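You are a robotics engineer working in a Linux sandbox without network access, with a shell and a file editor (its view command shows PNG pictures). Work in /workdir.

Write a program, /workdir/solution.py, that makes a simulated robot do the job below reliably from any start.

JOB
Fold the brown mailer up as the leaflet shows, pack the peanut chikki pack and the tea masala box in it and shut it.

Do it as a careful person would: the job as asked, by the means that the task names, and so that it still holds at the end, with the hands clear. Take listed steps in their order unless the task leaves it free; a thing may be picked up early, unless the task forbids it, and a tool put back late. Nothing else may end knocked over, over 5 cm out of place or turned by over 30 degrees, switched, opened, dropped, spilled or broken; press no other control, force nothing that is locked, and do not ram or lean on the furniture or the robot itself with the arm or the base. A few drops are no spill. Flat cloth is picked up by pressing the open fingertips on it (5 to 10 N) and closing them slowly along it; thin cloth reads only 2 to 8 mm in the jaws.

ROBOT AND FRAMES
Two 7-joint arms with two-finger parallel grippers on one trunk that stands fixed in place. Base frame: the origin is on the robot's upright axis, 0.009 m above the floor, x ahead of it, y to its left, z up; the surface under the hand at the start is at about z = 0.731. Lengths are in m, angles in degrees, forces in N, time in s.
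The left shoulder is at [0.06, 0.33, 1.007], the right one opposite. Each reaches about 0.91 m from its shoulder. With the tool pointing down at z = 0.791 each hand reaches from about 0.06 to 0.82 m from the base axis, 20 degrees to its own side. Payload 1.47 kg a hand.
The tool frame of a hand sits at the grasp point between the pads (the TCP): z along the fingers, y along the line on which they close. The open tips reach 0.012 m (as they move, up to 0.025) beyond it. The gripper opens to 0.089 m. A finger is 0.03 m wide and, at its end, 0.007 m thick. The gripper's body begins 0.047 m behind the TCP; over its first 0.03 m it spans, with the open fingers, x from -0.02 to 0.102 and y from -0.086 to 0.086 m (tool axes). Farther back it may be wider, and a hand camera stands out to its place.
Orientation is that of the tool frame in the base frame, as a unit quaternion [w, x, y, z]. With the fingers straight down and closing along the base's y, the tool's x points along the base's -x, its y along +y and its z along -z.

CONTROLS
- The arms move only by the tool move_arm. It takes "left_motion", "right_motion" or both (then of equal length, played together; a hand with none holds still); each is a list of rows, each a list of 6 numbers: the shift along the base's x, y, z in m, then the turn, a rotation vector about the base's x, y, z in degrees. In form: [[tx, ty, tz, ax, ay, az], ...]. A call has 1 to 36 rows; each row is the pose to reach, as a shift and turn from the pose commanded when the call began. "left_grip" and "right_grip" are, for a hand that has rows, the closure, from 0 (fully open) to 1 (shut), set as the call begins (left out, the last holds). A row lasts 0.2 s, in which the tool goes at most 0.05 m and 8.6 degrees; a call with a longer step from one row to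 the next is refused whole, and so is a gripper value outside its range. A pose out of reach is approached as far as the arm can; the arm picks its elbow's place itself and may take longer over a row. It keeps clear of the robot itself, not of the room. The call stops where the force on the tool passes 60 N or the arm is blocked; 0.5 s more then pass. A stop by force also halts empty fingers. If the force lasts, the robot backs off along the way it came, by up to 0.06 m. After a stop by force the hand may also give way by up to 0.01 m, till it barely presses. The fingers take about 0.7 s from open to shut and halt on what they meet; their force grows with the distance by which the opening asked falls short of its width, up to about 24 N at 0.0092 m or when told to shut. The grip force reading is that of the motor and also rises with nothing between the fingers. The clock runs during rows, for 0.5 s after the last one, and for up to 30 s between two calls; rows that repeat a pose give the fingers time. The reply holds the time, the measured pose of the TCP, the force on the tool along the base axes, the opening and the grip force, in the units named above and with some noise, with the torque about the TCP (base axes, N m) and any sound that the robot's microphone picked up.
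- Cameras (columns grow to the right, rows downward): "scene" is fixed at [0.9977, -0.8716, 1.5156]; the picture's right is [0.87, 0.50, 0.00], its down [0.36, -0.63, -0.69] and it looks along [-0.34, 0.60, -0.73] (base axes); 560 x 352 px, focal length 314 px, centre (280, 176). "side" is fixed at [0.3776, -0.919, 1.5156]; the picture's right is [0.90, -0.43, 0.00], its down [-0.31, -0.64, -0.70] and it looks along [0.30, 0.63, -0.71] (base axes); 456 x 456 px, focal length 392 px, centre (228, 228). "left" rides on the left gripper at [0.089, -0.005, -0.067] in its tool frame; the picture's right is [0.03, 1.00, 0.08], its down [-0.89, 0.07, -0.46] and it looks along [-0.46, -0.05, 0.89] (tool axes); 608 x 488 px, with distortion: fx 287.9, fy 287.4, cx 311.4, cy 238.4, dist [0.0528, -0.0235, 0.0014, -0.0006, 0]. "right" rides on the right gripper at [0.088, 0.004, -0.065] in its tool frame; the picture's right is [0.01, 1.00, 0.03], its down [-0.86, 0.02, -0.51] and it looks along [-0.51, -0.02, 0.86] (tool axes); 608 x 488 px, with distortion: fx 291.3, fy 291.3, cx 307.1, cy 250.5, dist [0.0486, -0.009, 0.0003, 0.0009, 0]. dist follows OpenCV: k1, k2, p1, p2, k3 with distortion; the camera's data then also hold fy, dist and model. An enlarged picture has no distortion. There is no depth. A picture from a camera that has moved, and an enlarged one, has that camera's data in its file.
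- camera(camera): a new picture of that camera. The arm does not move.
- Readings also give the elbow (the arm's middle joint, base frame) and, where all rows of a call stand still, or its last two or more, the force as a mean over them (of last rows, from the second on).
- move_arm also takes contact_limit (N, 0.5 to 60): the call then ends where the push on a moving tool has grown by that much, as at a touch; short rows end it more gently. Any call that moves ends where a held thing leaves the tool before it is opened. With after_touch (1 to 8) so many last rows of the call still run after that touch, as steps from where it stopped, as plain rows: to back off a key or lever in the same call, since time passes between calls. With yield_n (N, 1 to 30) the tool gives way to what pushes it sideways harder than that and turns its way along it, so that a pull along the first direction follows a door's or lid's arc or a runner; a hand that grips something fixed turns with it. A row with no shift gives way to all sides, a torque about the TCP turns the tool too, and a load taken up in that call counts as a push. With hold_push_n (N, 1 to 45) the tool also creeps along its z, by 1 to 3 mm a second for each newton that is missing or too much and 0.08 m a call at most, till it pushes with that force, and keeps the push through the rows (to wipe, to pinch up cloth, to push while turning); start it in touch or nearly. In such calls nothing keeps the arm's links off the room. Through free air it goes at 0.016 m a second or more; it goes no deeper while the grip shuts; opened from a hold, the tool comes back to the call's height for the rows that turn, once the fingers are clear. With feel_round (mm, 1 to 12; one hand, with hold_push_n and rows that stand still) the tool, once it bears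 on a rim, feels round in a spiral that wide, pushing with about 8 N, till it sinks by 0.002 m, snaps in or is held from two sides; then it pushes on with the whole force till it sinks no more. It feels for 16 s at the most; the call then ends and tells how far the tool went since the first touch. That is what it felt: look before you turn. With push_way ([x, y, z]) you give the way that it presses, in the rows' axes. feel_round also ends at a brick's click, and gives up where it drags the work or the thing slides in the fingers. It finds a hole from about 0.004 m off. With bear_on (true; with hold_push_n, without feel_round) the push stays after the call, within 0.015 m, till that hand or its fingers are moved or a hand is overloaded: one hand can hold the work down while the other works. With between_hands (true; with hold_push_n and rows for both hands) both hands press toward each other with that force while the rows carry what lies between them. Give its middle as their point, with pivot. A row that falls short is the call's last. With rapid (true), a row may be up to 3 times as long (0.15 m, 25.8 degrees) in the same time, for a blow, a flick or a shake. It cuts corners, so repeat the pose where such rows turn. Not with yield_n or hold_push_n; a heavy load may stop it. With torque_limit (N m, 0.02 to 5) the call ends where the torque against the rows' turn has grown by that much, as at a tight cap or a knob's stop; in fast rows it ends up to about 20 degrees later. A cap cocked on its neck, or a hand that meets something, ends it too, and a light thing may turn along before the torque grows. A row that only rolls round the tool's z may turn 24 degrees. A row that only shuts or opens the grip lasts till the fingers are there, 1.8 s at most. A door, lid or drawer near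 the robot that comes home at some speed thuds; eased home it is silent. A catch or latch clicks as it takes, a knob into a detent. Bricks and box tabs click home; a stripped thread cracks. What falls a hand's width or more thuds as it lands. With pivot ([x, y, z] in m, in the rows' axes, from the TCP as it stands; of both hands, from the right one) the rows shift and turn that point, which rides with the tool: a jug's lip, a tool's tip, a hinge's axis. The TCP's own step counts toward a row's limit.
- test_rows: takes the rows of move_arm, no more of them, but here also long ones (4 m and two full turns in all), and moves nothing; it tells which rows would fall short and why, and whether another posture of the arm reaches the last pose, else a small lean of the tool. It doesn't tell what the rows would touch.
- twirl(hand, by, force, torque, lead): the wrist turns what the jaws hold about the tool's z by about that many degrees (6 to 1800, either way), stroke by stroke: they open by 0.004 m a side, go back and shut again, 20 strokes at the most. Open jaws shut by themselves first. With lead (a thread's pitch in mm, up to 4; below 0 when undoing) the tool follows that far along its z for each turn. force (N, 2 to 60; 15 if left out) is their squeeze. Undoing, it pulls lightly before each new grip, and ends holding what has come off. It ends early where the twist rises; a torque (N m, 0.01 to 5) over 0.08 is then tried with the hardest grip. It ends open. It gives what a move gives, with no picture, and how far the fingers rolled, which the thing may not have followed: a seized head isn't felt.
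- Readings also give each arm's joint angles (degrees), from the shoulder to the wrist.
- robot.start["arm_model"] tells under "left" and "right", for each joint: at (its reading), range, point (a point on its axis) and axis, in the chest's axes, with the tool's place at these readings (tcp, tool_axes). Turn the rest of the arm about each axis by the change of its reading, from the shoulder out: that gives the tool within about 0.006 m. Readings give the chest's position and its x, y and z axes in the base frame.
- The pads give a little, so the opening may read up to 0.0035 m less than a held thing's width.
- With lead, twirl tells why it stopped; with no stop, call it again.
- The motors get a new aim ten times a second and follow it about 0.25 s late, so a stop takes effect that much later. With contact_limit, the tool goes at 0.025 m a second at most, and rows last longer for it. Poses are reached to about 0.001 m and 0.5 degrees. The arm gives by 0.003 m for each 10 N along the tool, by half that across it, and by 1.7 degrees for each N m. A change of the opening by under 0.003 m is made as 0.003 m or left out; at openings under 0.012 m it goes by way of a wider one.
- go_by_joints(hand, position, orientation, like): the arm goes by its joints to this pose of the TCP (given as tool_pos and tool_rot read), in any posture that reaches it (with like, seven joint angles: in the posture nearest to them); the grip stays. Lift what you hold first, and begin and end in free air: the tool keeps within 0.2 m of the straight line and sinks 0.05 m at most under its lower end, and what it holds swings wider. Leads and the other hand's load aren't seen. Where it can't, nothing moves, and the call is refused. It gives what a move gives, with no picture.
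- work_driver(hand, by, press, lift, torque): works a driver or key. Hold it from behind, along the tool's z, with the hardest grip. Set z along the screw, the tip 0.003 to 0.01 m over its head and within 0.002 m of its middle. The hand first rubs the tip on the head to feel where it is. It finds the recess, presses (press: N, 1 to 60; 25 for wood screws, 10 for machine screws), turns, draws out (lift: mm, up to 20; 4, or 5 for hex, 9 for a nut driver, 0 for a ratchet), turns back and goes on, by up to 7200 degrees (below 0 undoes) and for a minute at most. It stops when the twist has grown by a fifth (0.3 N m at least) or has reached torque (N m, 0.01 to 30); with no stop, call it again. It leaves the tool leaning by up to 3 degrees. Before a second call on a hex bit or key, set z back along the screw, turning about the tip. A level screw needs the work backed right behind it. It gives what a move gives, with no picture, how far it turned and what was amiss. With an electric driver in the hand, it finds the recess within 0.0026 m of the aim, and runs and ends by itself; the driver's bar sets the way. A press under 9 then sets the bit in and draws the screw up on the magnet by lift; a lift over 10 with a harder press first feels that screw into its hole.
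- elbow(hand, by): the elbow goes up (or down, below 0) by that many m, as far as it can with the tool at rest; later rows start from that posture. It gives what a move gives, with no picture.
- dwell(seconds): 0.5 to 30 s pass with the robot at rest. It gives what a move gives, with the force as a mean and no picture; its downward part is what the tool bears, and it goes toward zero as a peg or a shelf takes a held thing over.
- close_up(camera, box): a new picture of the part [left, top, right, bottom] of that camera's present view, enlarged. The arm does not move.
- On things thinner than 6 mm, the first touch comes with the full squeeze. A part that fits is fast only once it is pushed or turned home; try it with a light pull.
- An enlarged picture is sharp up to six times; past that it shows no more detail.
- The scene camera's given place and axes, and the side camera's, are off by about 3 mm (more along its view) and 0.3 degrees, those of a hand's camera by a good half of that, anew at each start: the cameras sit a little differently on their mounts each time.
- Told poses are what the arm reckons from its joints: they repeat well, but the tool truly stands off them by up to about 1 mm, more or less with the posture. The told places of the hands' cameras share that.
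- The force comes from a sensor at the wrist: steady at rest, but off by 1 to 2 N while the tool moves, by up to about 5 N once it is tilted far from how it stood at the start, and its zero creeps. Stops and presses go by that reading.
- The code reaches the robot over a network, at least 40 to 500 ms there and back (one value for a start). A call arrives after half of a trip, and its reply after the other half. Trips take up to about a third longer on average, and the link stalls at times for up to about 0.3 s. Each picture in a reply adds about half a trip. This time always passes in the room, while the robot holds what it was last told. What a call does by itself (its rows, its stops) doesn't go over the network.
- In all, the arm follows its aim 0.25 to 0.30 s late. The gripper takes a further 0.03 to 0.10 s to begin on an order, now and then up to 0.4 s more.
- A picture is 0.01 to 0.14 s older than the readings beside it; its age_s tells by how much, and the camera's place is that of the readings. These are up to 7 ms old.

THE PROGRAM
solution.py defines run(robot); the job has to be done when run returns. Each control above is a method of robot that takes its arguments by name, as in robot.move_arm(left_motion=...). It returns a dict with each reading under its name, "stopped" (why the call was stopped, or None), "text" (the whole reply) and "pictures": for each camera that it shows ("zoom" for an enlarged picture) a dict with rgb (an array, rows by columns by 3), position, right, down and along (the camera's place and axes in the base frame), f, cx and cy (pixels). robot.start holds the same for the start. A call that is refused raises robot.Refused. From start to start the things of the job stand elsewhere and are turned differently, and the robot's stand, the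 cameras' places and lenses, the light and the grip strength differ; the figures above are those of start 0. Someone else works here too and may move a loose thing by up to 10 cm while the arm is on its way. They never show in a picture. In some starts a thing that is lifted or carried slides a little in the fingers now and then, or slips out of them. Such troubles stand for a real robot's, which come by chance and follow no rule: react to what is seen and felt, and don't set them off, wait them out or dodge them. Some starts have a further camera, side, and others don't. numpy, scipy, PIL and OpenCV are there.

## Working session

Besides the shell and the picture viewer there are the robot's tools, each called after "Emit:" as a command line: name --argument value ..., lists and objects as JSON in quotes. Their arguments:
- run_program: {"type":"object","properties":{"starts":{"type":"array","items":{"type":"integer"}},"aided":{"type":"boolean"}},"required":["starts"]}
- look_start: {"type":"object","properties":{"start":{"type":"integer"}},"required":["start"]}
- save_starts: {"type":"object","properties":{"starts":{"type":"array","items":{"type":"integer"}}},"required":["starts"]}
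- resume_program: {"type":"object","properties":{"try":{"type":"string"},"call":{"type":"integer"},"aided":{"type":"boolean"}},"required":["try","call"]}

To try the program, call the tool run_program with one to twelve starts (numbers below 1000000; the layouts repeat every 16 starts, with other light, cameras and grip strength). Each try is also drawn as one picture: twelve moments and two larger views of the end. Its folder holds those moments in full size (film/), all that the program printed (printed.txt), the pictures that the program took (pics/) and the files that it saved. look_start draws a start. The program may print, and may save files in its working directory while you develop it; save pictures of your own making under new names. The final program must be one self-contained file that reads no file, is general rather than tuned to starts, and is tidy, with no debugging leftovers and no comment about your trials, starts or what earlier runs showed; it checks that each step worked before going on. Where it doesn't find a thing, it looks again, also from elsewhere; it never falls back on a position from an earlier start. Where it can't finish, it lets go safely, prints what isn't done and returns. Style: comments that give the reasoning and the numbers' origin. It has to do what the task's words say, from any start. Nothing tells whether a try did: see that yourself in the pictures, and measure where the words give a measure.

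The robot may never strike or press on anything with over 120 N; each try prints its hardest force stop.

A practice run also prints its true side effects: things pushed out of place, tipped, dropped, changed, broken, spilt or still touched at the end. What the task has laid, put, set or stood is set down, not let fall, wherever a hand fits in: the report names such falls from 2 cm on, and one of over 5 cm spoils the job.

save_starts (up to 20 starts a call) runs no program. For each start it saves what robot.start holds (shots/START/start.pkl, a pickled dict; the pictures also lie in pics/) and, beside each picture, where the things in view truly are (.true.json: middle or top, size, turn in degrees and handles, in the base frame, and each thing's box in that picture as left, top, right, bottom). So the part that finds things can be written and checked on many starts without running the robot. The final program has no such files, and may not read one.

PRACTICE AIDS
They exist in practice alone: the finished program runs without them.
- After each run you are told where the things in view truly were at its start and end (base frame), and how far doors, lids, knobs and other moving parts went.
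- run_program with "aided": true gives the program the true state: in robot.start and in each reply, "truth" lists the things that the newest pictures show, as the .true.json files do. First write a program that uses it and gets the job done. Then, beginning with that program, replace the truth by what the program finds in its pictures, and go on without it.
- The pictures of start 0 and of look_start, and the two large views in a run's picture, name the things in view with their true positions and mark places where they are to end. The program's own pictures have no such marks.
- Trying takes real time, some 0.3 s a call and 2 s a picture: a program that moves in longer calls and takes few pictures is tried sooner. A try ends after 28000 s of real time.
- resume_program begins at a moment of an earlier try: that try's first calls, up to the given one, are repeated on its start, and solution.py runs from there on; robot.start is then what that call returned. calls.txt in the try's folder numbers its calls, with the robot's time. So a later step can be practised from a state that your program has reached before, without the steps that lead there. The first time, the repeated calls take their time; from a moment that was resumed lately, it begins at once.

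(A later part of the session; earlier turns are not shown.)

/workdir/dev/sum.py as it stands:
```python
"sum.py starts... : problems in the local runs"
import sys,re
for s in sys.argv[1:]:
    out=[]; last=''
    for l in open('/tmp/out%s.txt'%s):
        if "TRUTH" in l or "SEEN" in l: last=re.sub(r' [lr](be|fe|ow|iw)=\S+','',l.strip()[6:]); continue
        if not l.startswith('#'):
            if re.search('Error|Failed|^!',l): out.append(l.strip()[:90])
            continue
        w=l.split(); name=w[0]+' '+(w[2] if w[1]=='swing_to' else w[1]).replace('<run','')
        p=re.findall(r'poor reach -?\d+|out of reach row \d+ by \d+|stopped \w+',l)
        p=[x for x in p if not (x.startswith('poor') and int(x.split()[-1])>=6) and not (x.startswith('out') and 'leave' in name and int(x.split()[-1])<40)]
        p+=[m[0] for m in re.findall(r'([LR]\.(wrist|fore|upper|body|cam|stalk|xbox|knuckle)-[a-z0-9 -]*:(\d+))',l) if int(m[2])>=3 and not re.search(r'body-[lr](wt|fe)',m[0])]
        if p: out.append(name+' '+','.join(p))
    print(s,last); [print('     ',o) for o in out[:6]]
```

```bash
cd /workdir && cat dev/p3_job.py
```

```text
# ---------------------------------------------------------------- holding the blank

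@contextmanager
def holding(hand, spot, grip, height=CARD, opening=0, seen=True):
    """The hand presses the blank down at `spot` while the other one works."""
    way_in = [tip_on(np.array([*spot, height + w]), W, grip, opening, [1] if opening else [-1, 1]) for w in (97, 3)]
    for _ in range(3):
        hand.enter(way_in, grip=opening, staying=True)
        held = hand.bear(3 * W, within=12) and hand.bear(min(38, 21 / hand.give()[2, 2]) * W, within=6)
        if seen:
            see_mailer(hand.other)
        if held and np.linalg.norm(hand.pose[0] - way_in[1][0]) < 12:
            break
        hand.let_up()
        hand.leave(moved(hand.aim, 100 * W))
    else:
        raise Failed('the mailer could not be held down')
    yield
    hand.let_up()
    hand.leave(*way_in[::-1])


# ---------------------------------------------------------------- folding

def crease(hand, poses, **options):
    """Bend a crease past its goal and hold it there: the card takes some seconds to set."""
    hand.go(*poses, **options)
    hand.robot.dwell(seconds=4)
    SPY('top')


def prise(hand, panel, edge, camera, push, spring, then=(), roll=0.0):
    """Crease a flap that lies flat on the table: a pad squeezes against its free edge and lifts it by friction."""
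    out, opening = heading(camera + 90), 75.0
    grip = turn(heading(camera), -5.5) @ turn(out, -roll) @ tool(camera)

    def edge_at(angle):
        shift, axes = panel_place(panel, {panel: angle})
        return shift + axes @ (*edge, 0.0), axes

    beside = tip_on(np.array([*edge, 0.0]) + 7 * out, W, grip, opening, [-1])
    hand.enter([moved(beside, 70 * W), moved(beside, 2 * W)], then, grip=opening)
    down = 3 * W if hand.bear(3 * W, within=3) else 0 * W
    hand.shift(-3 * out, step=3, settle=2)
    if not hand.bear(push * out + down, within=8):
        raise Failed(f'the edge of the {panel} was not felt')
    start, give = hand.aim[0] + hand.give() @ hand.force - edge_at(0)[0], hand.give()
    arc = []
    for angle in (2, *range(5, 56, 5)):
        point, axes = edge_at(angle)
        arc.append((start + point - give @ axes @ (push * out - spring * min(1, angle / 10) * W), grip))
    hand.go(*arc, settle=2)
    lifted = hand.force[2] < 0 or hand.force @ out > 1
    return lifted


def by_the_wing(start, end):
    return [pinching('left lid wing', (176, 106), {'back wall': wall, 'left lid wing': 45}, tool(0, 0, 90), 0)
            for wall, in between([start], [end])]


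def by_the_flap(start, end, v=77):
    poses = []
    for wall, in between([start], [end]):
        shift, axes = panel_place('tuck flap', {'back wall': wall})
        poses.append(put(shift + axes @ (232, v, -CARD / 2), tool(15 - 0.7 * wall, 28 - 0.14 * wall, 52), (-15.5, -40, tip_z(80) - 24)))
    return poses


def take_wing(hand):
    arc = by_the_wing(0, 55)
    under = [tip_on(np.array([176, v, 2.0]), W, arc[0][1], 60, [-1]) for v in (140, 116)]
    prise(hand, 'left lid wing', (188, 136), 0, 6, 1.7, under + arc + by_the_flap(12, 133), roll=10)
    hand.go(moved(hand.aim, (0, 35, 0)), moved(under[0], (0, 10, 15)), *under, grip=60, step=15)
    hand.go(arc[0], grip=0, step=5, settle=3)


def squaring(mailer):
    shift = np.array([570, 0, mailer.origin[2]]) - mailer.origin
    return shift * 18 / max(np.linalg.norm(shift), 18), -np.clip(mailer.yaw, -19, 19)


def square_up(hand):
    """Draw the blank round by its wing, to where both arms reach it alike. It stays well within 30 degrees and 5 cm of its place."""
    mailer = hand.mailer
    shift, twist = squaring(mailer)
    hand.go(*[(hand.axes.T @ shift * part + turn(W, hand.side * twist * part) @ hand.aim[0], turn(W, hand.side * twist * part) @ hand.aim[1])
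              for part in np.linspace(0, 1, 12)])
    mailer.origin += shift
    mailer.yaw += twist


def raise_back_wall(hand):
    hand.go(*by_the_wing(0, 55), *by_the_wing(55, 22), settle=2)
    hand.go(hand.aim, moved(hand.aim, (0, 45, 0)), *by_the_flap(12, 12, 150), by_the_flap(12, 12)[0], grip=80)
    crease(hand, by_the_flap(12, 133))
    hand.leave(*by_the_flap(133, 55), *by_the_flap(55, 55, 160))


def flatten_wing(hand):
    def at(wall, wing, v=112):
        return pinching('left lid wing', (178, v), {'back wall': wall, 'left lid wing': wing}, tool(0, 0, 90), -30)
    way_in = [moved(at(68, 24, 175), 40 * W), at(68, 24, 160), at(68, 24)]
    bend = [at(*folds) for folds in between((68, 24), (100, 24), (100, -22))]
    way_out = [at(78, 0), at(78, 0, 160), moved(at(78, 15, 180), 40 * W)]
    hand.enter(way_in, bend + way_out, grip=60)
    hand.go(bend[0], grip=0, settle=2)
    crease(hand, bend)
    hand.go(at(100, 0), at(89, 0), way_out[0])
    hand.go(way_out[0], grip=50)
    hand.leave(*way_out)


def behind_front_wall():
    under = [tip_on(np.array([u, 32, w]), W, tool(90, front), 60, [-1]) for u, w, front in ((-128, 40, 8), (-122, 2, 25), (-106, 2, 25))]
    return under + [behind('front wall', (-104, 32), {'front wall': wall}, tool(90, front, out), 60, [-1])
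                    for wall, front, out in between((22, 25, 0), (60, 15, 12), (135, 6, 15))]


def prise_front_wall(hand):
    path = behind_front_wall()
    prise(hand, 'front wall', (-117, 32), 90, 10, 2.9, path)
    hand.go(*path[:2], grip=60, step=15)


def raise_front_wall(hand):
    path = behind_front_wall()
    crease(hand, path[2:], step=15)
    hand.leave(*path[:6:-1], moved(path[7], (-30, 0, 20)), moved(path[7], (-40, 0, 80)))


def fold_back_ear(hand):
    wall = hand.mailer.folds['back wall']

    def grip(round_, lean):
        return turn(V, 90 - wall) @ turn(W, round_) @ tool(0, out=lean)

    def hooked(ear, v):
        shift, axes = panel_place('left back ear', {'back wall': wall, 'left back ear': ear})
        return put(shift + axes @ (96, v, 0), grip(52, 55), (-15.5, 0, tip_z(0) - 20))

    path = [hooked(ear, v) for ear, v in between((-10, 155), (-10, 139), (45, 137))]
    path += [behind('left back ear', (79, v), {'back wall': wall, 'left back ear': ear}, grip(round_, lean))
             for ear, v, round_, lean in between((55, 122, 52, 52), (95, 120, 60, 40), (160, 127, 80, 45))]
    hand.enter([moved(path[0], (-40, 50, 70)), path[0]], path)
    crease(hand, path, step=15)
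    hand.leave(*path[:-13:-1], moved(path[-12], (0, 25, 0)), moved(path[-12], (-30, 60, 70)))


def fold_front_ear(hand):
    wall = hand.mailer.folds['front wall']
    path = [behind('left front ear', (-79, 126), {'front wall': wall, 'left front ear': ear}, tool(0, 90 - wall + front, 22))
            for ear, front in between((-20, 3), (90, 0), (163, -10))]
    hand.enter([moved(path[0], (-40, 20, 70)), path[0]], path)
    crease(hand, path, step=15)
    hand.leave(*path[:-13:-1], moved(path[-12], (0, 25, 0)), moved(path[-12], (-20, 40, 70)))


def on_the_ears(walls, part):
    lean = np.maximum(walls - 55, 7) + part * (88 - walls)  # of the line from a wall's crease to the fingertip
    u, w = (-1, 1) * (54 - 64 * sin(lean)), 64 * cos(lean) - 1.5
    opening = np.hypot(u[1] - u[0], w[1] - w[0]) - 6
    return tips_at((u.mean(), 84, w.mean()), tool(90, np.degrees(np.arctan2(w[1] - w[0], u[1] - u[0]))), opening), opening


@contextmanager
def holding_ears(hand):
    helper, walls = hand.other, np.array([hand.mailer.folds['front wall'], hand.mailer.folds['back wall']])
    pose, opening = on_the_ears(walls, 0)
    above = [moved(pose, (-50, 0, 90)), moved(pose, (0, 0, 15))]
    helper.enter(above, grip=opening)
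    for part in np.linspace(0, 1, 6):
        pose, opening = on_the_ears(walls, part)
        helper.go(pose, grip=opening, step=6); SPY('pressed', ('scene', 'left', 'right'))
    pinch = tips_at((8, 89.5, 31), tool(0, 35), CARD)
    way_in = [moved(pinch, (-60, 0, 110)), moved(pinch, (-15, 0, 55)), pinch]
    hand.enter(way_in, grip=24, staying=True)
    hand.go(pinch, grip=0, settle=2)
    helper.leave(moved(pose, (-3, 0, 30)), above[0])
    hand.bear(30 * W, within=6)
    yield
    hand.let_up()
    hand.go(hand.aim, grip=24)
    hand.leave(*way_in[::-1])


def behind_side_wall(*keys):
    return [behind('left inner wall', (0, 163.3 + along), {'left outer wall': outer, 'left wall top': top, 'left inner wall': inner},
                   tool(0, front, out), 40, [-1]) for outer, top, inner, along, front, out in between(*keys)]


def raise_outer_wall(hand):
    under = [tip_on(np.array([0, v, w]), W, tool(0, 27, 42), 60, [-1]) for v, w in ((240, 17), (230, 2), (212, 2))]
    lift = behind_side_wall((5, 15, 23, 42, 27, 42), (25, 15, 25, 37, 25, 45), (88, 15, 25, 38, 25, 45), (96, 60, 35, 45, 25, 35))
    prise(hand, 'left wall top', (0, 223.5), 0, 6, 1.7, under + lift)
    SPY('prised')
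    hand.go(moved(hand.aim, (0, 35, 0)), *under, grip=60, step=15)
    crease(hand, lift, grip=40, step=18)
    back = behind_side_wall((96, 60, 35, 45, 25, 35), (35, 20, 15, 45, 25, 45))
    hand.leave(*back, moved(back[-1], (0, 60, 50)))


def astride(opening, out, w=21.0, gap=-2.0):
    return put((1, 94.5 + gap, w), tool(0, 35, out), (-13, -opening / 2, tip_z(opening)))


def lock_inner_wall(hand):
    roll = [astride(50, *key) for key in between((52, 43, 20), (52, 41, 5), (44, 21, 5), (40, 21, -2), (27, 21, -2))]
    pinch = between((46, 19, 21), (42, 10, 21), (32, -4, 18), (26, -3, 13), (21, -2, 12), every=9)
    shut = astride(10, 0, 16, 0)
    hand.enter([moved(roll[0], (0, 110, 5))], [*roll, shut], grip=50)
    hand.clicked = False
    hand.go(*roll[:3], step=12)
    hand.go(*roll[3:], step=5)
    SPY('roll')
    for opening, out, w in pinch:
        hand.go(astride(opening, out, w), grip=opening, step=6)
    for _ in range(15):
        hand.go(shut, grip=0, settle=15)
        SPY('shut')
        if hand.opening < 11:
            break
    hand.bear(15 * W, within=8) and hand.bear(26 * W, within=8); SPY('preload')
    hand.go(hand.aim, grip=10, settle=3)
    hand.go(hand.aim, settle=3); SPY('eased')
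    if not hand.clicked:
        hand.bear(28 * W, within=12); SPY('down')
    hand.let_up()
    hand.go(hand.aim, grip=24, settle=2)
    SPY('open')
    hand.leave(shut, moved(shut, (-20, 0, 80)))


# ---------------------------------------------------------------- the packs

def holding_pack(place, rotation, pack):
    """The pose that holds the pack with the middle of its underside at `place`, turned by `rotation` from along u."""
    return tips_at(place + rotation @ (2, 0, 6), rotation @ tool(180, 15), pack.size[1])


def where_is(hand, pack):
    """The pack's place as the hand sees it, and the heading of the end over which its camera has more room."""
    place = hand.axes.T @ (pack.origin - hand.mailer.origin)
    inward = (hand.side * pack.yaw + 160) % 180 - 160 - hand.side * hand.mailer.yaw
    camera = place + 115 * heading(inward)
    return place, inward + 180 * (camera[1] < 150 and -80 < camera[0] < 90 and inward < -35)


def pick_up(hand, pack, way):
    place, end = where_is(hand, pack)
    grasp = holding_pack(place, turn(W, end + 180), pack)
    hand.enter([moved(grasp, 150 * W), moved(grasp, (pack.size[2] + 4) * W)], [grasp, *way], grip=pack.size[1] + 30)
    if not hand.go(grasp, contact_limit=5):
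        hand.go(grasp, grip=pack.size[1] - 5, settle=3)
        SPY('gripped')
        hand.carrying = hand.opening > pack.size[1] - 4.3
    if not hand.carrying:
        hand.go(hand.aim, grip=pack.size[1] + 30)
        hand.leave(moved(grasp, 150 * W))
    return hand.carrying


def let_go(hand, pack):
    hand.carrying = False
    hand.go(hand.aim, grip=pack.size[1] + 6, settle=2)
    hand.leave(moved(hand.aim, -90 * hand.aim[1][:, 2]), moved(hand.aim, (-60, 30, 150)))


def in_the_way(hand, points):
    """Whether any of the points lies where the blank, or a hand lower than a pack, will come."""
    shift, twist = squaring(hand.mailer)
    for part in (0, 0.5, 1):
        u, v, _ = ((points - part * hand.axes.T @ shift) @ turn(W, part * hand.side * twist)).T
        for u0, u1, v1 in ((-135, 290, 215), (-70, 70, 245), (145, 285, 250), (-65, 45, 330 * part)):
            if np.any((u0 < u) & (u < u1) & (v < v1)):
                return True
    return False


def clear_away(hand, pack):
    """Move the pack just out of the room that the blank and the hands need on the table."""
    for _ in range(5):
        hand = see_pack(hand, pack)
        place, end = where_is(hand, pack)
        rotation = turn(W, end + 180)
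        rim = cuboid(np.linspace(-0.5, 0.5, 5), (-0.5, 0.5), 0) * pack.size @ rotation.T
        if not in_the_way(hand, place + rim):
            return hand
        spots = [spot for spot in cuboid(np.arange(-200, 300, 10), np.arange(200, 420, 10), 0)
                 if (hand.axes @ spot)[0] > 0 and not in_the_way(hand, spot + 1.3 * rim)]
        spot = min(spots, key=lambda spot: np.linalg.norm(spot - place) + np.linalg.norm(spot))
        way = [holding_pack(point, rotation, pack) for point in (place + 10 * W, spot + 10 * W, spot + W / 2)]
        if pick_up(hand, pack, way):
            hand.go(*way, contact_limit=6)
            let_go(hand, pack)
            pack.origin[:] = hand.mailer.origin + hand.axes @ spot
    raise Failed(f'the {pack.name} could not be moved aside')


def pack_in(hand, pack, v):
    """Lay the pack on the floor of the box at `v`, its end against the back wall."""
    for _ in range(5):
        see_mailer(hand)
        hand = see_pack(hand, pack)
        place, end = where_is(hand, pack)
        u, across, tilt, beside = 52.5 - pack.size[0] / 2, hand.side * v, turn(U, 9 * np.sign(hand.side * v)), np.array([0, 285, 20])
        way = [holding_pack(place + 20 * W, turn(W, end + 180), pack)]
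        way += [holding_pack(beside, turn(W, angle), pack) for angle, in between([end + 180], [0])]
        way += [holding_pack(point, tilt, pack) for point in ((u - 25, 170, 25), (u - 25, 150, 85), (u - 12, across, 85), (u, across, 76))]
        down = holding_pack((u + 1, across, CARD + pack.size[1] / 2 * sin(9) + 0.5), tilt, pack)
        if pick_up(hand, pack, [*way, down]):
            stopped = hand.go(*way) or hand.go(moved(down, 12 * W), moved(down, 3 * U), contact_limit=4)
            SPY('down')
            let_go(hand, pack)
            return


# ---------------------------------------------------------------- the lid

@contextmanager
def holding_box(hand):
    pinch = tips_at((-54.5, 36, 48), tool(90, 0, 47), CARD)
    way_in = [moved(pinch, (-25, 80, 90)), moved(pinch, (0, 35, 35)), pinch]
    hand.enter(way_in, grip=24, staying=True)
    hand.go(pinch, grip=0, settle=2)
    hand.bear(12 * W, within=6)
    yield
    hand.let_up()
    hand.go(hand.aim, grip=18)
    hand.leave(*way_in[::-1])


def fold_flap(hand):
    def at(flap, v=63):
        return pinching('tuck flap', (252, v), {'back wall': 89, 'tuck flap': flap}, tool(180, 0, 90), 0)
    way_in = [moved(at(0, 150), 10 * W), at(0)]
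    bend = [at(flap) for flap, in between([0], [112])]
    hand.enter(way_in, bend, grip=70)
    hand.go(bend[0], grip=0, settle=2)
    crease(hand, bend)
    hand.go(*bend[:7:-1])
    hand.go(hand.aim, grip=30)
    hand.leave(moved(hand.aim, (0, 90, 0)))


def fold_wing(hand):
    askew = max(-hand.side * hand.mailer.yaw, 0)
    path = [behind('left lid wing', (163, 124), {'back wall': wall, 'lid': lid, 'left lid wing': wing}, turn(W, max(round_, askew)) @ tool(90, 0, 62))
            for wall, lid, wing, round_ in between((85, -3, -15 - askew / 2, 0), (90, 3, 30, 0), (89, 0, 90, 20), (86, -4, 148, 52))]
    hand.enter([moved(path[0], (0, 50, 30)), path[0]], path)
    crease(hand, path, step=15)
    hand.leave(*path[:-13:-1], moved(path[-12], (-10, 50, 10)))


def over_the_crease(lid, flap, front, out):
    """The pose with one fingertip on the lid and the other on its flap."""
    folds, grip, opening = {'back wall': 88, 'lid': lid, 'tuck flap': flap}, tool(90, front, out), 38
    shift, flap_axes = panel_place('tuck flap', folds)
    normals = np.array([panel_place('lid', folds)[1][:, 2], flap_axes[:, 2], V])
    on_lid = np.linalg.solve(normals, (-CARD / 2, -CARD / 2 + opening * normals[1] @ grip[:, 1], 0))
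    return put(shift + flap_axes @ (221, 0, 0) + on_lid, grip, (12, opening / 2, tip_z(opening)))


def shut_lid(hand):
    def on_lid(lid):
        shift, axes = panel_place('lid', {'back wall': 88, 'lid': lid})
        return put(shift + axes @ (192, 0, -CARD / 2), tool(90, 30), (12, 27, tip_z(54)))

    path = [over_the_crease(*key) for key in between((0, 100, -3, 25), (35, 108, 16, 12), (55, 118, 28, 3), (67, 116, 36, 0), (73, 104, 36, 0), every=4)]
    hand.enter([moved(path[0], (0, 60, 50)), moved(path[0], (8, 0, 35))], path, grip=38)
    if hand.go(moved(path[0], 8 * U), *path, contact_limit=16):
        hand.leave(moved(hand.aim, (-10, 20, 70)))
        return
    SPY('entered')
    hand.go(on_lid(75), grip=54)
    hand.go(on_lid(84), on_lid(94), contact_limit=14); SPY('down')
    hand.robot.dwell(seconds=4)
    hand.leave(moved(hand.aim, (-10, 0, 60)))
```

```bash
cd /workdir && cat dev/exp.py dev/shim.py dev/mk.sh dev/all.sh dev/g.sh
```

```text
def did(hand, **rest):
    rest = {(name if name in PANELS else f'{hand.name} {name}'): angle for name, angle in ((key.replace('_', ' '), float(a)) for key, a in rest.items())}
    hand.mailer.folds.update(rest); see_mailer(hand, *rest)
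def run(robot):
    robot, mailer, hands = begin(robot)
    for hand in sorted(hands, key=lambda hand: hand.pose[0][1]): hand.go((np.array([*hand.aim[0][:2], 330]), hand.aim[1]), (STANDBY + 100 * W, hand.aim[1]))
    survey(hands)
    near, far = sorted(hands, key=lambda h: np.linalg.norm(h.to_base((np.array([176, 136, 0]), np.eye(3)))[0] - h.arm.points[0]))
    packs = Pack('peanut chikki pack', WARM, 1.25), Pack('tea masala box', GREEN, 0.4)
    sides = [clear_away(near, packs[0])]; sides += [clear_away(sides[0].other, packs[1])]
    with holding(far, (145, 55), tool(0, 30, 10)): take_wing(near)
    square_up(near)
    with holding(far, (-38, 55), tool(90, 38, 18), seen=False):
        raise_back_wall(near); did(near, back_wall=70, lid_wing=25)
        flatten_wing(near); did(near, lid_wing=1)
    with holding(far, (22, -20), tool(90, 8, 40)): prise_front_wall(near)
    with holding(far, (27, 35), tool(115, 0, 12), seen=False):
        raise_front_wall(near); did(near, front_wall=74)
        fold_back_ear(near); did(near, back_ear=90)
        fold_front_ear(near); did(near, front_ear=90)
    with holding(near, (0, 50), tool(90, 3, 12)):
        fold_back_ear(far); did(far, back_ear=90)
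        fold_front_ear(far); did(far, front_ear=90)
        raise_outer_wall(far); did(far, outer_wall=55, wall_top=32, inner_wall=15)
    with holding_ears(near): did(far, front_wall=85, back_wall=85); lock_inner_wall(far); did(far, outer_wall=89.6, wall_top=87, inner_wall=92.7)
    with holding(far, (0, 50), tool(90, 3, 12)):
        raise_outer_wall(near); did(near, outer_wall=55, wall_top=32, inner_wall=15)
        lock_inner_wall(near); did(near, outer_wall=89.6, wall_top=87, inner_wall=92.7)
    for pack, hand, v in zip(packs, sides, (-35, 35)):
        hand.other.leave(); pack_in(hand, pack, v * sides[0].side)
        if not LOCAL: look(hand, mailer.origin, -170, -10).closer(mailer); hand.leave()
    see_mailer(near)
    with holding_box(far):
        see_mailer(near)
        fold_flap(near); did(near, tuck_flap=64)
        fold_wing(near); did(near, lid_wing=90)
    with holding_box(near):
        see_mailer(far)
        fold_wing(far); did(far, lid_wing=90)
    with holding(near, (0, 88.5), tool(0, 0, 45), RIDGE, 16): shut_lid(far); did(far, lid=91, tuck_flap=89)


# ================================================================ dev shim
np.set_printoptions(precision=1, suppress=True, linewidth=200)
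LOG = open('log.txt', 'w')
def log(*a): print(*a, file=LOG, flush=True)
def short(n): return ''.join(w[0] for w in n.split())
import sys
class Spy:
    def __init__(s, robot):
        s.r = robot; s.Refused = robot.Refused; s.hands = {}; s.verbose = vars(robot).get("verbose", 1); s.start = dict(robot.start)
        if 'left_tool_pos' not in s.start: s.start.update(robot.dwell(seconds=.5))
        s.start.setdefault('arm_model', ARM_MODEL); s.start.setdefault('chest position', [0, 0, 1.007])
    def __getattr__(s, n): return getattr(s.r, n)
def _wrap(name):
    f = getattr(Hand, name)
    def g(self, *a, **k):
        r = f(self, *a, **k); fr = sys._getframe(1); names = []
        while fr and len(names) < 3: names.append(fr.f_code.co_name); fr = fr.f_back
        txt = [l[:260] for l in self.reply['text'].split('\n') if l and not l.startswith(('time_s', 'left_', 'right_', 'chest', 'left joints', 'right joints', 'stops so far'))]
        hits = ''
        if name == 'swing_to' and (self.dbg[0] < 12 or self.robot.verbose > 1): txt.append('poor reach %.0f %s' % (self.dbg[0], np.round(self.dbg[1])))
        if getattr(self.robot.r, 'local', 0) is True:
            hits = ' '.join('%s-%s:%.0f' % (*kk, v) for kk, v in self.robot.r.hits.items() if v > .2 and (kk[0][0] == self.name[0].upper() or kk[0][2:] not in ('finger', 'pad'))); self.robot.r.hits = {}
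        if self.robot.verbose > 1 or txt or (self.robot.verbose and 'bear' not in names and 'let_up' not in names and (hits or names[0] not in ('enter', 'leave'))):
            log('#%d' % self.robot.r._n, name if name != 'go' else '', '<'.join(n for n in names[:2] if n not in ('g', 'shift')), self.name[0], self.pose[0], 'F', self.force, 'o%.0f' % self.opening, txt or '', hits)
        return r
    setattr(Hand, name, g)
_wrap('go'); _wrap('swing_to')
CAMS = {}; DIGITS = 0
def zoom(hand, P, half=110, camera='scene'):
    if getattr(hand.robot.r, 'local', 0) is True: return
    try:
        if camera not in CAMS: CAMS.update(hand.robot.camera(camera=camera)['pictures'])
    except hand.robot.Refused: return
    cam = CAMS[camera]; d = hand.to_base((np.array(P, float), np.eye(3)))[0] / 1000 - cam['position']; w = d @ cam['along']
    c = np.array([cam['cx'] + cam['f'] * (d @ cam['right']) / w, cam['cy'] + cam['f'] * (d @ cam['down']) / w]); H, Wd = cam['rgb'].shape[:2]
    r = half / 1000 * cam['f'] / w; rx = r * Wd / H
    hand.robot.close_up(camera=camera, box=[max(0, int(c[0] - rx)), max(0, int(c[1] - r)), min(Wd, int(c[0] + rx)), min(H, int(c[1] + r))])
def true_state(robot, mailer, cams=('scene',), tag='', take=True, th=(), quiet=False):
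    th = dict(th)
    for c in cams:
        rep = robot.camera(camera=c); CAMS.update(rep['pictures'])
        for t in rep['truth']: th[t['name'].replace('brown mailer ', '')] = t
    folds = dict(mailer.folds); folds.update({n: t['now'] for n, t in th.items() if n in folds})
    a, b = [], []
    for n, t in th.items():
        chain = []; p = PANELS[n][0] if n in folds else 'base'
        while p != 'base': chain.append(p); p = PANELS[p][0]
        if n in folds and ('wall' in n or n in ('lid', 'tuck flap')) and all(c in th for c in chain):
            sh, R = panel_place(n, folds); a.append(sh + R @ (*PANELS[n][1], 0)); b.append(np.array(t['pivot']) * 1000)
    origin, yaw = mailer.origin, mailer.yaw
    if 'brown mailer' in th: t = th['brown mailer']; a.append((0, 0, 1.5)); b.append(np.r_[t['centre'][:2], t['foot_top_z'][0] + .0015] * 1000)
    if len(a) > 1 and np.ptp(np.array(a)[:, :2], axis=0).max() > 50:
        a, b = np.array(a, float), np.array(b); za = a[:, :2] @ [1, 1j]; zb = b[:, :2] @ [1, 1j]
        q = ((zb - zb.mean()) * np.conj(za - za.mean())).sum(); q /= abs(q); o = zb.mean() - q * za.mean()
        origin, yaw = np.array([o.real, o.imag, mailer.origin[2] or (b - a)[:, 2].mean()]), np.degrees(np.angle(q))
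    if not quiet: log('  TRUTH', tag, '#%d' % robot.r._n, ' '.join('%s=%.*f' % (short(n), DIGITS, t['now']) for n, t in sorted(th.items()) if n in folds and abs(t['now']) > 1.5), '|', origin, '%.1f' % yaw)
    if take: mailer.origin, mailer.yaw, mailer.folds = origin, yaw, folds
    return th
import pickle, copy, time
REC = []; LOCAL = False; TRUE = Mailer(); TRUE.origin[2] = 0; THINGS = {}; OVERRIDE = True
_view = View.__init__
def _vi(self, hand, picture, grey=None):
    _view(self, hand, picture, grey)
    keep = lambda h: {k: v for k, v in h.reply.items() if k.startswith(h.name)}
    REC.append(dict(n=hand.robot.r._n, hand=hand.name, picture={k: v for k, v in picture.items() if k != 'rgb'}, zoom=grey is not None, reply={**keep(hand), **keep(hand.other)}, mount=hand.mount.copy(),
                    origin=hand.mailer.origin.copy(), yaw=hand.mailer.yaw, folds=dict(hand.mailer.folds), by=[f.function for f in __import__('inspect').stack(0)[1:6]], truth=hand.robot.last.get('truth')))
    pickle.dump(REC, open('rec.pkl', 'wb'))
View.__init__ = _vi
def _keep(name):
    def f(s, **k): s.last = getattr(s.r, name)(**k); return s.last
    setattr(Spy, name, f)
_keep('camera'); _keep('close_up')
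def _seen(f):
    def g(hand, *a):
        h = hand[0] if f.__name__ == 'survey' else hand; m = h.mailer; err = None; t0 = time.time(); n0 = len(REC); r = h
        if not LOCAL:
            try: r = f(hand, *a)
            except Failed as e: err = e
        elif f.__name__ == 'see_mailer': h.swing_to(h.from_base((m.origin + 20 * U + h.mirror @ heading(115) * 160 + 330 * W, h.mirror @ tool(115) @ h.mirror))); h.go(h.aim, grip=WIDEST)
        th = {t['name'].replace('brown mailer ', ''): t for x in REC[n0:] for t in x['truth'] or ()} if not LOCAL else {t['name'].replace('brown mailer ', ''): t for t in h.robot.truth()}
        if f.__name__ == 'see_pack':
            p = a[0]; t = th.get(p.name)
            if t and LOCAL: p.origin[:], p.yaw, p.size[:] = (*np.array(t['centre'][:2]) * 1000, m.origin[2]), t['yaw'], np.array(t['size']) * 1000; r = h if (h.axes.T @ (p.origin - m.origin))[1] > 0 else h.other
            log('  PACK', p.name[0], '#%d' % h.robot.r._n, m.axes.T @ (p.origin - m.origin), '%.0f' % (p.yaw - m.yaw), p.size, *(['err', p.origin[:2] - np.array(t['centre'][:2]) * 1000, '%.1f' % ((p.yaw - t['yaw'] + 90) % 180 - 90), p.size - np.array(t['size']) * 1000] if t else []), err or '')
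        else:
            if th: TRUE.folds = dict(m.folds); true_state(h.robot, TRUE, (), th=th, quiet=True)
            if LOCAL: m.origin[:], m.yaw = TRUE.origin, TRUE.yaw; m.folds.update({n: x if abs(x) > 1 else 0. for n, x in TRUE.folds.items()})
            d = m.axes.T @ (m.origin - TRUE.origin); bad = {n: m.folds[n] - x for n, x in TRUE.folds.items() if abs(m.folds[n] - x) > 2.5} if th else {}
            log('  SEEN', '#%d' % h.robot.r._n, ' '.join('%s=%.0f%s' % (short(n), x, '(%+.0f)' % bad[n] if n in bad else '') for n, x in sorted(m.folds.items()) if abs(x) > 1.5 or n in bad), '|', m.origin, '%.1f' % m.yaw,
                *(['err', d, '%.1f' % (m.yaw - TRUE.yaw)] if th and not LOCAL else []), err or '', *([hand[0].mount, hand[1].mount] if f.__name__ == 'survey' else []))
            if th and OVERRIDE and (err or np.abs(d).max() > 3 or max(map(abs, [0, *bad.values()])) > 10):
                log('  !override'); err = None; m.origin[:2], m.yaw = TRUE.origin[:2], TRUE.yaw; m.folds.update({n: x if abs(x) > 1 else 0. for n, x in TRUE.folds.items()})
        if err: raise err
        return r
    return g
survey, see_mailer, see_pack = map(_seen, (survey, see_mailer, see_pack))
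SPY = lambda *a: 0
def begin(robot):
    global SPY, LOCAL
    LOCAL = getattr(robot, 'local', 0) is True and not getattr(robot, 'eyes', 0); robot = Spy(robot); mailer = Mailer()
    if getattr(robot.r, 'local', 0) is True: SPY = lambda t='', cams=('scene',): true_state(robot, mailer, ('scene',), t, take=False)
    L, R = Hand(robot, mailer, 'left'), Hand(robot, mailer, 'right'); L.other, R.other = R, L
    return robot, mailer, (L, R)
cd /workdir; cat dev/p1_core.py $(ls dev/p2_eyes.py 2>/dev/null) dev/p3_job.py dev/shim.py dev/armmodel.py ${1:-dev/exp.py} > solution.py; python3 -m py_compile solution.py
# all.sh "starts" options... : local sim on several layouts, two at a time
cd /workdir; S=$1; shift
echo $S | tr ' ' '\n' | OMP_NUM_THREADS=1 OPENBLAS_NUM_THREADS=1 xargs -P2 -I{} sh -c "python3 dev/loc.py {} $* > /tmp/out{}.txt 2>&1"
python3 dev/sum.py $S
sed 's/ [lr]\(ow\|iw\|wt\|be\|fe\)=[^ ]*//g; s/<[a-z_<>]*//' | cut -c1-${1:-200}
```

```bash
cd /workdir && sh dev/mk.sh
```

```text
(no output)
```

Emit:
run_program --starts '[5,14,15,18]' --aided true

```text
start 5: the program ran to its end; ended at 898 s after 433 calls; force stops 1, the hardest at 80 N; side effects: none; picture: runs/036_start5/film.png
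truly, at the start (base frame, m): brown mailer middle [0.614, -0.014, 0.751], turned -115.0 degrees; peanut chikki pack middle [0.67, -0.243, 0.759], turned 74.0 degrees; brown mailer inside top [0.618, -0.016, 0.753], turned -115.0 degrees; tea masala box middle [0.552, 0.226, 0.76], turned 88.0 degrees; brown mailer right inner wall middle [0.532, -0.19, 0.751], turned to 0.0 degrees (shut 90.0, open 0.0); brown mailer right front ear middle [0.49, -0.081, 0.751], turned to -0.0 degrees (shut 90.0, open 0.0); brown mailer right wall top middle [0.546, -0.159, 0.751], turned to 0.0 degrees (shut 90.0, open 0.0); brown mailer left front ear middle [0.586, 0.125, 0.751], turned to -0.0 degrees (shut 90.0, open 0.0); brown mailer right outer wall middle [0.561, -0.127, 0.751], turned to -0.0 degrees (shut 90.0, open 0.0); brown mailer front wall middle [0.537, 0.022, 0.751], turned to 0.0 degrees (shut 90.0, open 0.0); brown mailer right back ear middle [0.642, -0.153, 0.751], turned to 0.0 degrees (shut 90.0, open 0.0); brown mailer left outer wall middle [0.667, 0.099, 0.751], turned to -0.0 degrees (shut 90.0, open 0.0); brown mailer left wall top middle [0.682, 0.131, 0.751], turned to 0.0 degrees (shut 90.0, open 0.0); brown mailer left inner wall middle [0.697, 0.162, 0.751], turned to 0.0 degrees (shut 90.0, open 0.0); brown mailer back wall middle [0.692, -0.05, 0.751], turned to -0.0 degrees (shut 90.0, open 0.0); brown mailer right lid wing middle [0.723, -0.181, 0.751], turned to 0.0 degrees (shut 90.0, open 0.0)
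truly, at the end (base frame, m): brown mailer middle [0.607, -0.003, 0.751], turned -91.0 degrees; peanut chikki pack middle [0.617, 0.03, 0.762], turned 180.0 degrees; brown mailer inside top [0.611, -0.003, 0.753], turned -91.0 degrees; tea masala box middle [0.614, -0.034, 0.763], turned -4.0 degrees; brown mailer right wall top middle [0.605, -0.093, 0.814], turned to 92.9 degrees (shut 90.0, open 0.0); brown mailer left wall top middle [0.608, 0.087, 0.814], turned to 90.6 degrees (shut 90.0, open 0.0); brown mailer right front ear middle [0.574, -0.093, 0.782], turned to 89.5 degrees (shut 90.0, open 0.0); brown mailer right outer wall middle [0.605, -0.097, 0.783], turned to 89.6 degrees (shut 90.0, open 0.0); brown mailer right lid wing middle [0.605, -0.085, 0.79], turned to 90.5 degrees (shut 90.0, open 0.0); brown mailer right inner wall middle [0.605, -0.089, 0.783], turned to 86.4 degrees (shut 90.0, open 0.0); brown mailer left lid wing middle [0.609, 0.079, 0.79], turned to 90.8 degrees (shut 90.0, open 0.0); brown mailer left front ear middle [0.578, 0.088, 0.782], turned to 89.5 degrees (shut 90.0, open 0.0); brown mailer left outer wall middle [0.608, 0.091, 0.783], turned to 89.6 degrees (shut 90.0, open 0.0); brown mailer right back ear middle [0.635, -0.094, 0.781], turned to 89.5 degrees (shut 90.0, open 0.0); brown mailer left inner wall middle [0.608, 0.083, 0.783], turned to 88.8 degrees (shut 90.0, open 0.0); brown mailer lid middle [0.607, -0.003, 0.814], turned to 89.4 degrees (shut 90.0, open 0.0)
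truly, parts that move: brown mailer right inner wall turns from 90 (shut) to 0 (open) degrees: 0 at the start, 0 to 108.8 on the way, 86.4 at the end; brown mailer right front ear turns from 90 (shut) to 0 (open) degrees: -0 at the start, -0 to 156.7 on the way, 89.5 at the end; brown mailer right wall top turns from 90 (shut) to 0 (open) degrees: 0 at the start, 0 to 99.3 on the way, 92.9 at the end; brown mailer left front ear turns from 90 (shut) to 0 (open) degrees: -0 at the start, -0 to 162.2 on the way, 89.5 at the end; brown mailer right outer wall turns from 90 (shut) to 0 (open) degrees: -0 at the start, -0 to 90.5 on the way, 89.6 at the end; brown mailer front wall turns from 90 (shut) to 0 (open) degrees: 0 at the start, 0 to 129.3 on the way, 89.2 at the end; brown mailer right back ear turns from 90 (shut) to 0 (open) degrees: 0 at the start, 0 to 152.8 on the way, 89.5 at the end; brown mailer left outer wall turns from 90 (shut) to 0 (open) degrees: -0 at the start, -0 to 102.5 on the way, 89.6 at the end

start 14: the program ran to its end; ended at 986 s after 424 calls; force stops 1, the hardest at 75 N; side effects: none; picture: runs/036_start14/film.png
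truly, at the start (base frame, m): brown mailer middle [0.576, 0.008, 0.743], turned -89.0 degrees; peanut chikki pack middle [0.544, 0.288, 0.75], turned -70.0 degrees; brown mailer inside top [0.58, 0.008, 0.745], turned -89.0 degrees; tea masala box middle [0.619, -0.283, 0.751], turned -91.0 degrees; brown mailer left inner wall middle [0.572, 0.202, 0.743], turned to 0.0 degrees (shut 90.0, open 0.0); brown mailer left wall top middle [0.572, 0.168, 0.743], turned to 0.0 degrees (shut 90.0, open 0.0); brown mailer left outer wall middle [0.573, 0.133, 0.743], turned to -0.0 degrees (shut 90.0, open 0.0); brown mailer left front ear middle [0.49, 0.12, 0.743], turned to -0.0 degrees (shut 90.0, open 0.0); brown mailer left back ear middle [0.658, 0.124, 0.743], turned to 0.0 degrees (shut 90.0, open 0.0); brown mailer right front ear middle [0.495, -0.108, 0.743], turned to -0.0 degrees (shut 90.0, open 0.0); brown mailer right wall top middle [0.58, -0.152, 0.743], turned to 0.0 degrees (shut 90.0, open 0.0); brown mailer right inner wall middle [0.581, -0.186, 0.743], turned to 0.0 degrees (shut 90.0, open 0.0); brown mailer right outer wall middle [0.58, -0.117, 0.743], turned to -0.0 degrees (shut 90.0, open 0.0); brown mailer left lid wing middle [0.743, 0.118, 0.743], turned to 0.0 degrees (shut 90.0, open 0.0); brown mailer front wall middle [0.491, 0.006, 0.743], turned to 0.0 degrees (shut 90.0, open 0.0); brown mailer back wall middle [0.662, 0.01, 0.743], turned to -0.0 degrees (shut 90.0, open 0.0)
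truly, at the end (base frame, m): brown mailer middle [0.579, -0.007, 0.743], turned -93.0 degrees; peanut chikki pack middle [0.586, -0.041, 0.753], turned 176.0 degrees; brown mailer inside top [0.583, -0.007, 0.745], turned -93.0 degrees; tea masala box middle [0.594, 0.025, 0.754], turned -2.0 degrees; brown mailer left wall top middle [0.584, 0.083, 0.806], turned to 93.0 degrees (shut 90.0, open 0.0); brown mailer right wall top middle [0.573, -0.097, 0.806], turned to 89.4 degrees (shut 90.0, open 0.0); brown mailer left front ear middle [0.554, 0.085, 0.774], turned to 89.5 degrees (shut 90.0, open 0.0); brown mailer left outer wall middle [0.584, 0.086, 0.775], turned to 89.6 degrees (shut 90.0, open 0.0); brown mailer left lid wing middle [0.584, 0.074, 0.782], turned to 91.5 degrees (shut 90.0, open 0.0); brown mailer left inner wall middle [0.584, 0.079, 0.775], turned to 86.3 degrees (shut 90.0, open 0.0); brown mailer right lid wing middle [0.574, -0.088, 0.782], turned to 91.3 degrees (shut 90.0, open 0.0); brown mailer right front ear middle [0.543, -0.095, 0.774], turned to 89.5 degrees (shut 90.0, open 0.0); brown mailer right outer wall middle [0.573, -0.1, 0.775], turned to 89.6 degrees (shut 90.0, open 0.0); brown mailer left back ear middle [0.614, 0.081, 0.773], turned to 89.5 degrees (shut 90.0, open 0.0); brown mailer right inner wall middle [0.574, -0.093, 0.775], turned to 89.9 degrees (shut 90.0, open 0.0); brown mailer lid middle [0.579, -0.007, 0.805], turned to 89.8 degrees (shut 90.0, open 0.0)
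truly, parts that move: brown mailer left inner wall turns from 90 (shut) to 0 (open) degrees: 0 at the start, 0 to 108.9 on the way, 86.3 at the end; brown mailer left wall top turns from 90 (shut) to 0 (open) degrees: 0 at the start, 0 to 99.2 on the way, 93 at the end; brown mailer left outer wall turns from 90 (shut) to 0 (open) degrees: -0 at the start, -0 to 90.5 on the way, 89.6 at the end; brown mailer left front ear turns from 90 (shut) to 0 (open) degrees: -0 at the start, -0 to 157.5 on the way, 89.5 at the end; brown mailer left back ear turns from 90 (shut) to 0 (open) degrees: 0 at the start, 0 to 154.9 on the way, 89.5 at the end; brown mailer right front ear turns from 90 (shut) to 0 (open) degrees: -0 at the start, -0 to 162.8 on the way, 89.5 at the end; brown mailer right wall top turns from 90 (shut) to 0 (open) degrees: 0 at the start, 0 to 90.7 on the way, 89.4 at the end; brown mailer right inner wall turns from 90 (shut) to 0 (open) degrees: 0 at the start, 0 to 108.5 on the way, 89.9 at the end

start 15: the program ran to its end; ended at 933 s after 430 calls; force stops 0; side effects: none; picture: runs/036_start15/film.png
truly, at the start (base frame, m): brown mailer middle [0.595, 0.048, 0.75], turned -132.0 degrees; peanut chikki pack middle [0.601, 0.367, 0.758], turned -83.0 degrees; brown mailer inside top [0.598, 0.046, 0.752], turned -132.0 degrees; tea masala box middle [0.615, -0.227, 0.759], turned -88.0 degrees; brown mailer left front ear middle [0.609, 0.189, 0.75], turned to -0.0 degrees (shut 90.0, open 0.0); brown mailer left inner wall middle [0.725, 0.192, 0.75], turned to 0.0 degrees (shut 90.0, open 0.0); brown mailer left wall top middle [0.702, 0.167, 0.75], turned to 0.0 degrees (shut 90.0, open 0.0); brown mailer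 left outer wall middle [0.679, 0.141, 0.75], turned to -0.0 degrees (shut 90.0, open 0.0); brown mailer front wall middle [0.532, 0.105, 0.75], turned to 0.0 degrees (shut 90.0, open 0.0); brown mailer right inner wall middle [0.465, -0.096, 0.75], turned to 0.0 degrees (shut 90.0, open 0.0); rice tin middle [0.722, 0.541, 0.805], turned -159.0 degrees; brown mailer right wall top middle [0.488, -0.07, 0.75], turned to -0.0 degrees (shut 90.0, open 0.0); brown mailer left back ear middle [0.734, 0.076, 0.75], turned to 0.0 degrees (shut 90.0, open 0.0); brown mailer right outer wall middle [0.511, -0.045, 0.75], turned to -0.0 degrees (shut 90.0, open 0.0); brown mailer right back ear middle [0.581, -0.093, 0.75], turned to 0.0 degrees (shut 90.0, open 0.0); brown mailer right front ear middle [0.457, 0.02, 0.75], turned to -0.0 degrees (shut 90.0, open 0.0)
truly, at the end (base frame, m): brown mailer middle [0.588, 0.035, 0.75], turned -111.0 degrees; peanut chikki pack middle [0.583, 0.0, 0.761], turned 159.0 degrees; brown mailer inside top [0.591, 0.034, 0.752], turned -111.0 degrees; tea masala box middle [0.611, 0.064, 0.762], turned -20.0 degrees; brown mailer right wall top middle [0.556, -0.049, 0.813], turned to 92.1 degrees (shut 90.0, open 0.0); brown mailer right front ear middle [0.527, -0.038, 0.781], turned to 89.5 degrees (shut 90.0, open 0.0); brown mailer left wall top middle [0.62, 0.119, 0.813], turned to 92.4 degrees (shut 90.0, open 0.0); brown mailer right outer wall middle [0.554, -0.052, 0.782], turned to 89.6 degrees (shut 90.0, open 0.0); brown mailer right lid wing middle [0.559, -0.041, 0.79], turned to 91.3 degrees (shut 90.0, open 0.0); brown mailer right inner wall middle [0.557, -0.046, 0.782], turned to 87.3 degrees (shut 90.0, open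 0.0); brown mailer right back ear middle [0.583, -0.06, 0.78], turned to 89.5 degrees (shut 90.0, open 0.0); brown mailer left front ear middle [0.591, 0.13, 0.781], turned to 89.5 degrees (shut 90.0, open 0.0); brown mailer left lid wing middle [0.618, 0.112, 0.79], turned to 89.0 degrees (shut 90.0, open 0.0); brown mailer lid middle [0.588, 0.035, 0.813], turned to 89.5 degrees (shut 90.0, open 0.0); brown mailer left outer wall middle [0.621, 0.122, 0.782], turned to 89.6 degrees (shut 90.0, open 0.0); brown mailer left inner wall middle [0.618, 0.116, 0.782], turned to 86.9 degrees (shut 90.0, open 0.0)
truly, parts that move: brown mailer left front ear turns from 90 (shut) to 0 (open) degrees: -0 at the start, -0 to 162.1 on the way, 89.5 at the end; brown mailer left inner wall turns from 90 (shut) to 0 (open) degrees: 0 at the start, 0 to 109.8 on the way, 86.9 at the end; brown mailer left wall top turns from 90 (shut) to 0 (open) degrees: 0 at the start, 0 to 93.6 on the way, 92.4 at the end; brown mailer left outer wall turns from 90 (shut) to 0 (open) degrees: -0 at the start, -0 to 101 on the way, 89.6 at the end; brown mailer front wall turns from 90 (shut) to 0 (open) degrees: 0 at the start, 0 to 128.2 on the way, 89.4 at the end; brown mailer right inner wall turns from 90 (shut) to 0 (open) degrees: 0 at the start, 0 to 108.7 on the way, 87.3 at the end; brown mailer right wall top turns from 90 (shut) to 0 (open) degrees: -0 at the start, -0 to 99.1 on the way, 92.1 at the end; brown mailer left back ear turns from 90 (shut) to 0 (open) degrees: 0 at the start, 0 to 157.2 on the way, 89.5 at the end

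start 18: the program crashed; ended at 175 s after 98 calls; force stops 0; side effects: none; picture: runs/036_start18/film.png
truly, at the start (base frame, m): brown mailer middle [0.557, 0.119, 0.751], turned -94.0 degrees; peanut chikki pack middle [0.634, -0.142, 0.759], turned -95.0 degrees; brown mailer inside top [0.561, 0.119, 0.753], turned -94.0 degrees; tea masala box middle [0.7, 0.386, 0.76], turned -72.0 degrees
truly, at the end (base frame, m): brown mailer middle [0.557, 0.119, 0.751], turned -94.0 degrees; peanut chikki pack middle [0.654, -0.198, 0.759], turned -95.0 degrees; brown mailer inside top [0.561, 0.119, 0.753], turned -94.0 degrees; tea masala box middle [0.767, 0.328, 0.76], turned -71.0 degrees; brown mailer left lid wing middle [0.734, 0.211, 0.751], turned to 0.0 degrees (shut 90.0, open 0.0); brown mailer left back ear middle [0.649, 0.226, 0.751], turned to 0.0 degrees (shut 90.0, open 0.0); brown mailer left inner wall middle [0.571, 0.312, 0.751], turned to -0.0 degrees (shut 90.0, open 0.0); brown mailer left wall top middle [0.568, 0.278, 0.751], turned to -0.0 degrees (shut 90.0, open 0.0); brown mailer left outer wall middle [0.566, 0.244, 0.751], turned to 0.0 degrees (shut 90.0, open 0.0); brown mailer lid middle [0.726, 0.106, 0.751], turned to 0.0 degrees (shut 90.0, open 0.0); brown mailer tuck flap middle [0.806, 0.1, 0.751], turned to -0.0 degrees (shut 90.0, open 0.0); brown mailer back wall middle [0.642, 0.113, 0.751], turned to -0.0 degrees (shut 90.0, open 0.0); brown mailer left front ear middle [0.481, 0.239, 0.751], turned to 0.0 degrees (shut 90.0, open 0.0); brown mailer right lid wing middle [0.718, 0.001, 0.751], turned to 0.0 degrees (shut 90.0, open 0.0); brown mailer right inner wall middle [0.542, -0.075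, 0.751], turned to -0.0 degrees (shut 90.0, open 0.0); brown mailer right wall top middle [0.545, -0.041, 0.751], turned to -0.0 degrees (shut 90.0, open 0.0)
truly, parts that move: brown mailer right inner wall turns from 90 (shut) to 0 (open) degrees: 0 at the start, 0 to 0 on the way, -0 at the end; brown mailer right wall top turns from 90 (shut) to 0 (open) degrees: 0 at the start, 0 to 0 on the way, -0 at the end; brown mailer right front ear turns from 90 (shut) to 0 (open) degrees: -0 at the start, -0 to -0 on the way, 0 at the end; brown mailer right outer wall turns from 90 (shut) to 0 (open) degrees: -0 at the start, -0 to -0 on the way, 0 at the end; brown mailer right back ear turns from 90 (shut) to 0 (open) degrees: 0 at the start, 0 to 0 on the way, 0 at the end; brown mailer left front ear turns from 90 (shut) to 0 (open) degrees: -0 at the start, -0 to -0 on the way, 0 at the end; brown mailer left outer wall turns from 90 (shut) to 0 (open) degrees: -0 at the start, -0 to -0 on the way, 0 at the end; brown mailer left wall top turns from 90 (shut) to 0 (open) degrees: 0 at the start, 0 to 0 on the way, -0 at the end
Traceback (most recent call last):
  File "solution.py", line 1160, in run
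    sides = [clear_away(near, packs[0])]; sides += [clear_away(sides[0].other, packs[1])]
                                                    ~~~~~~~~~~^^^^^^^^^^^^^^^^^^^^^^^^^^
  File "solution.py", line 963, in clear_away
    raise Failed(f'the {pack.name} could not be moved aside')
<run_path>.Failed: the tea masala box could not be moved aside
```

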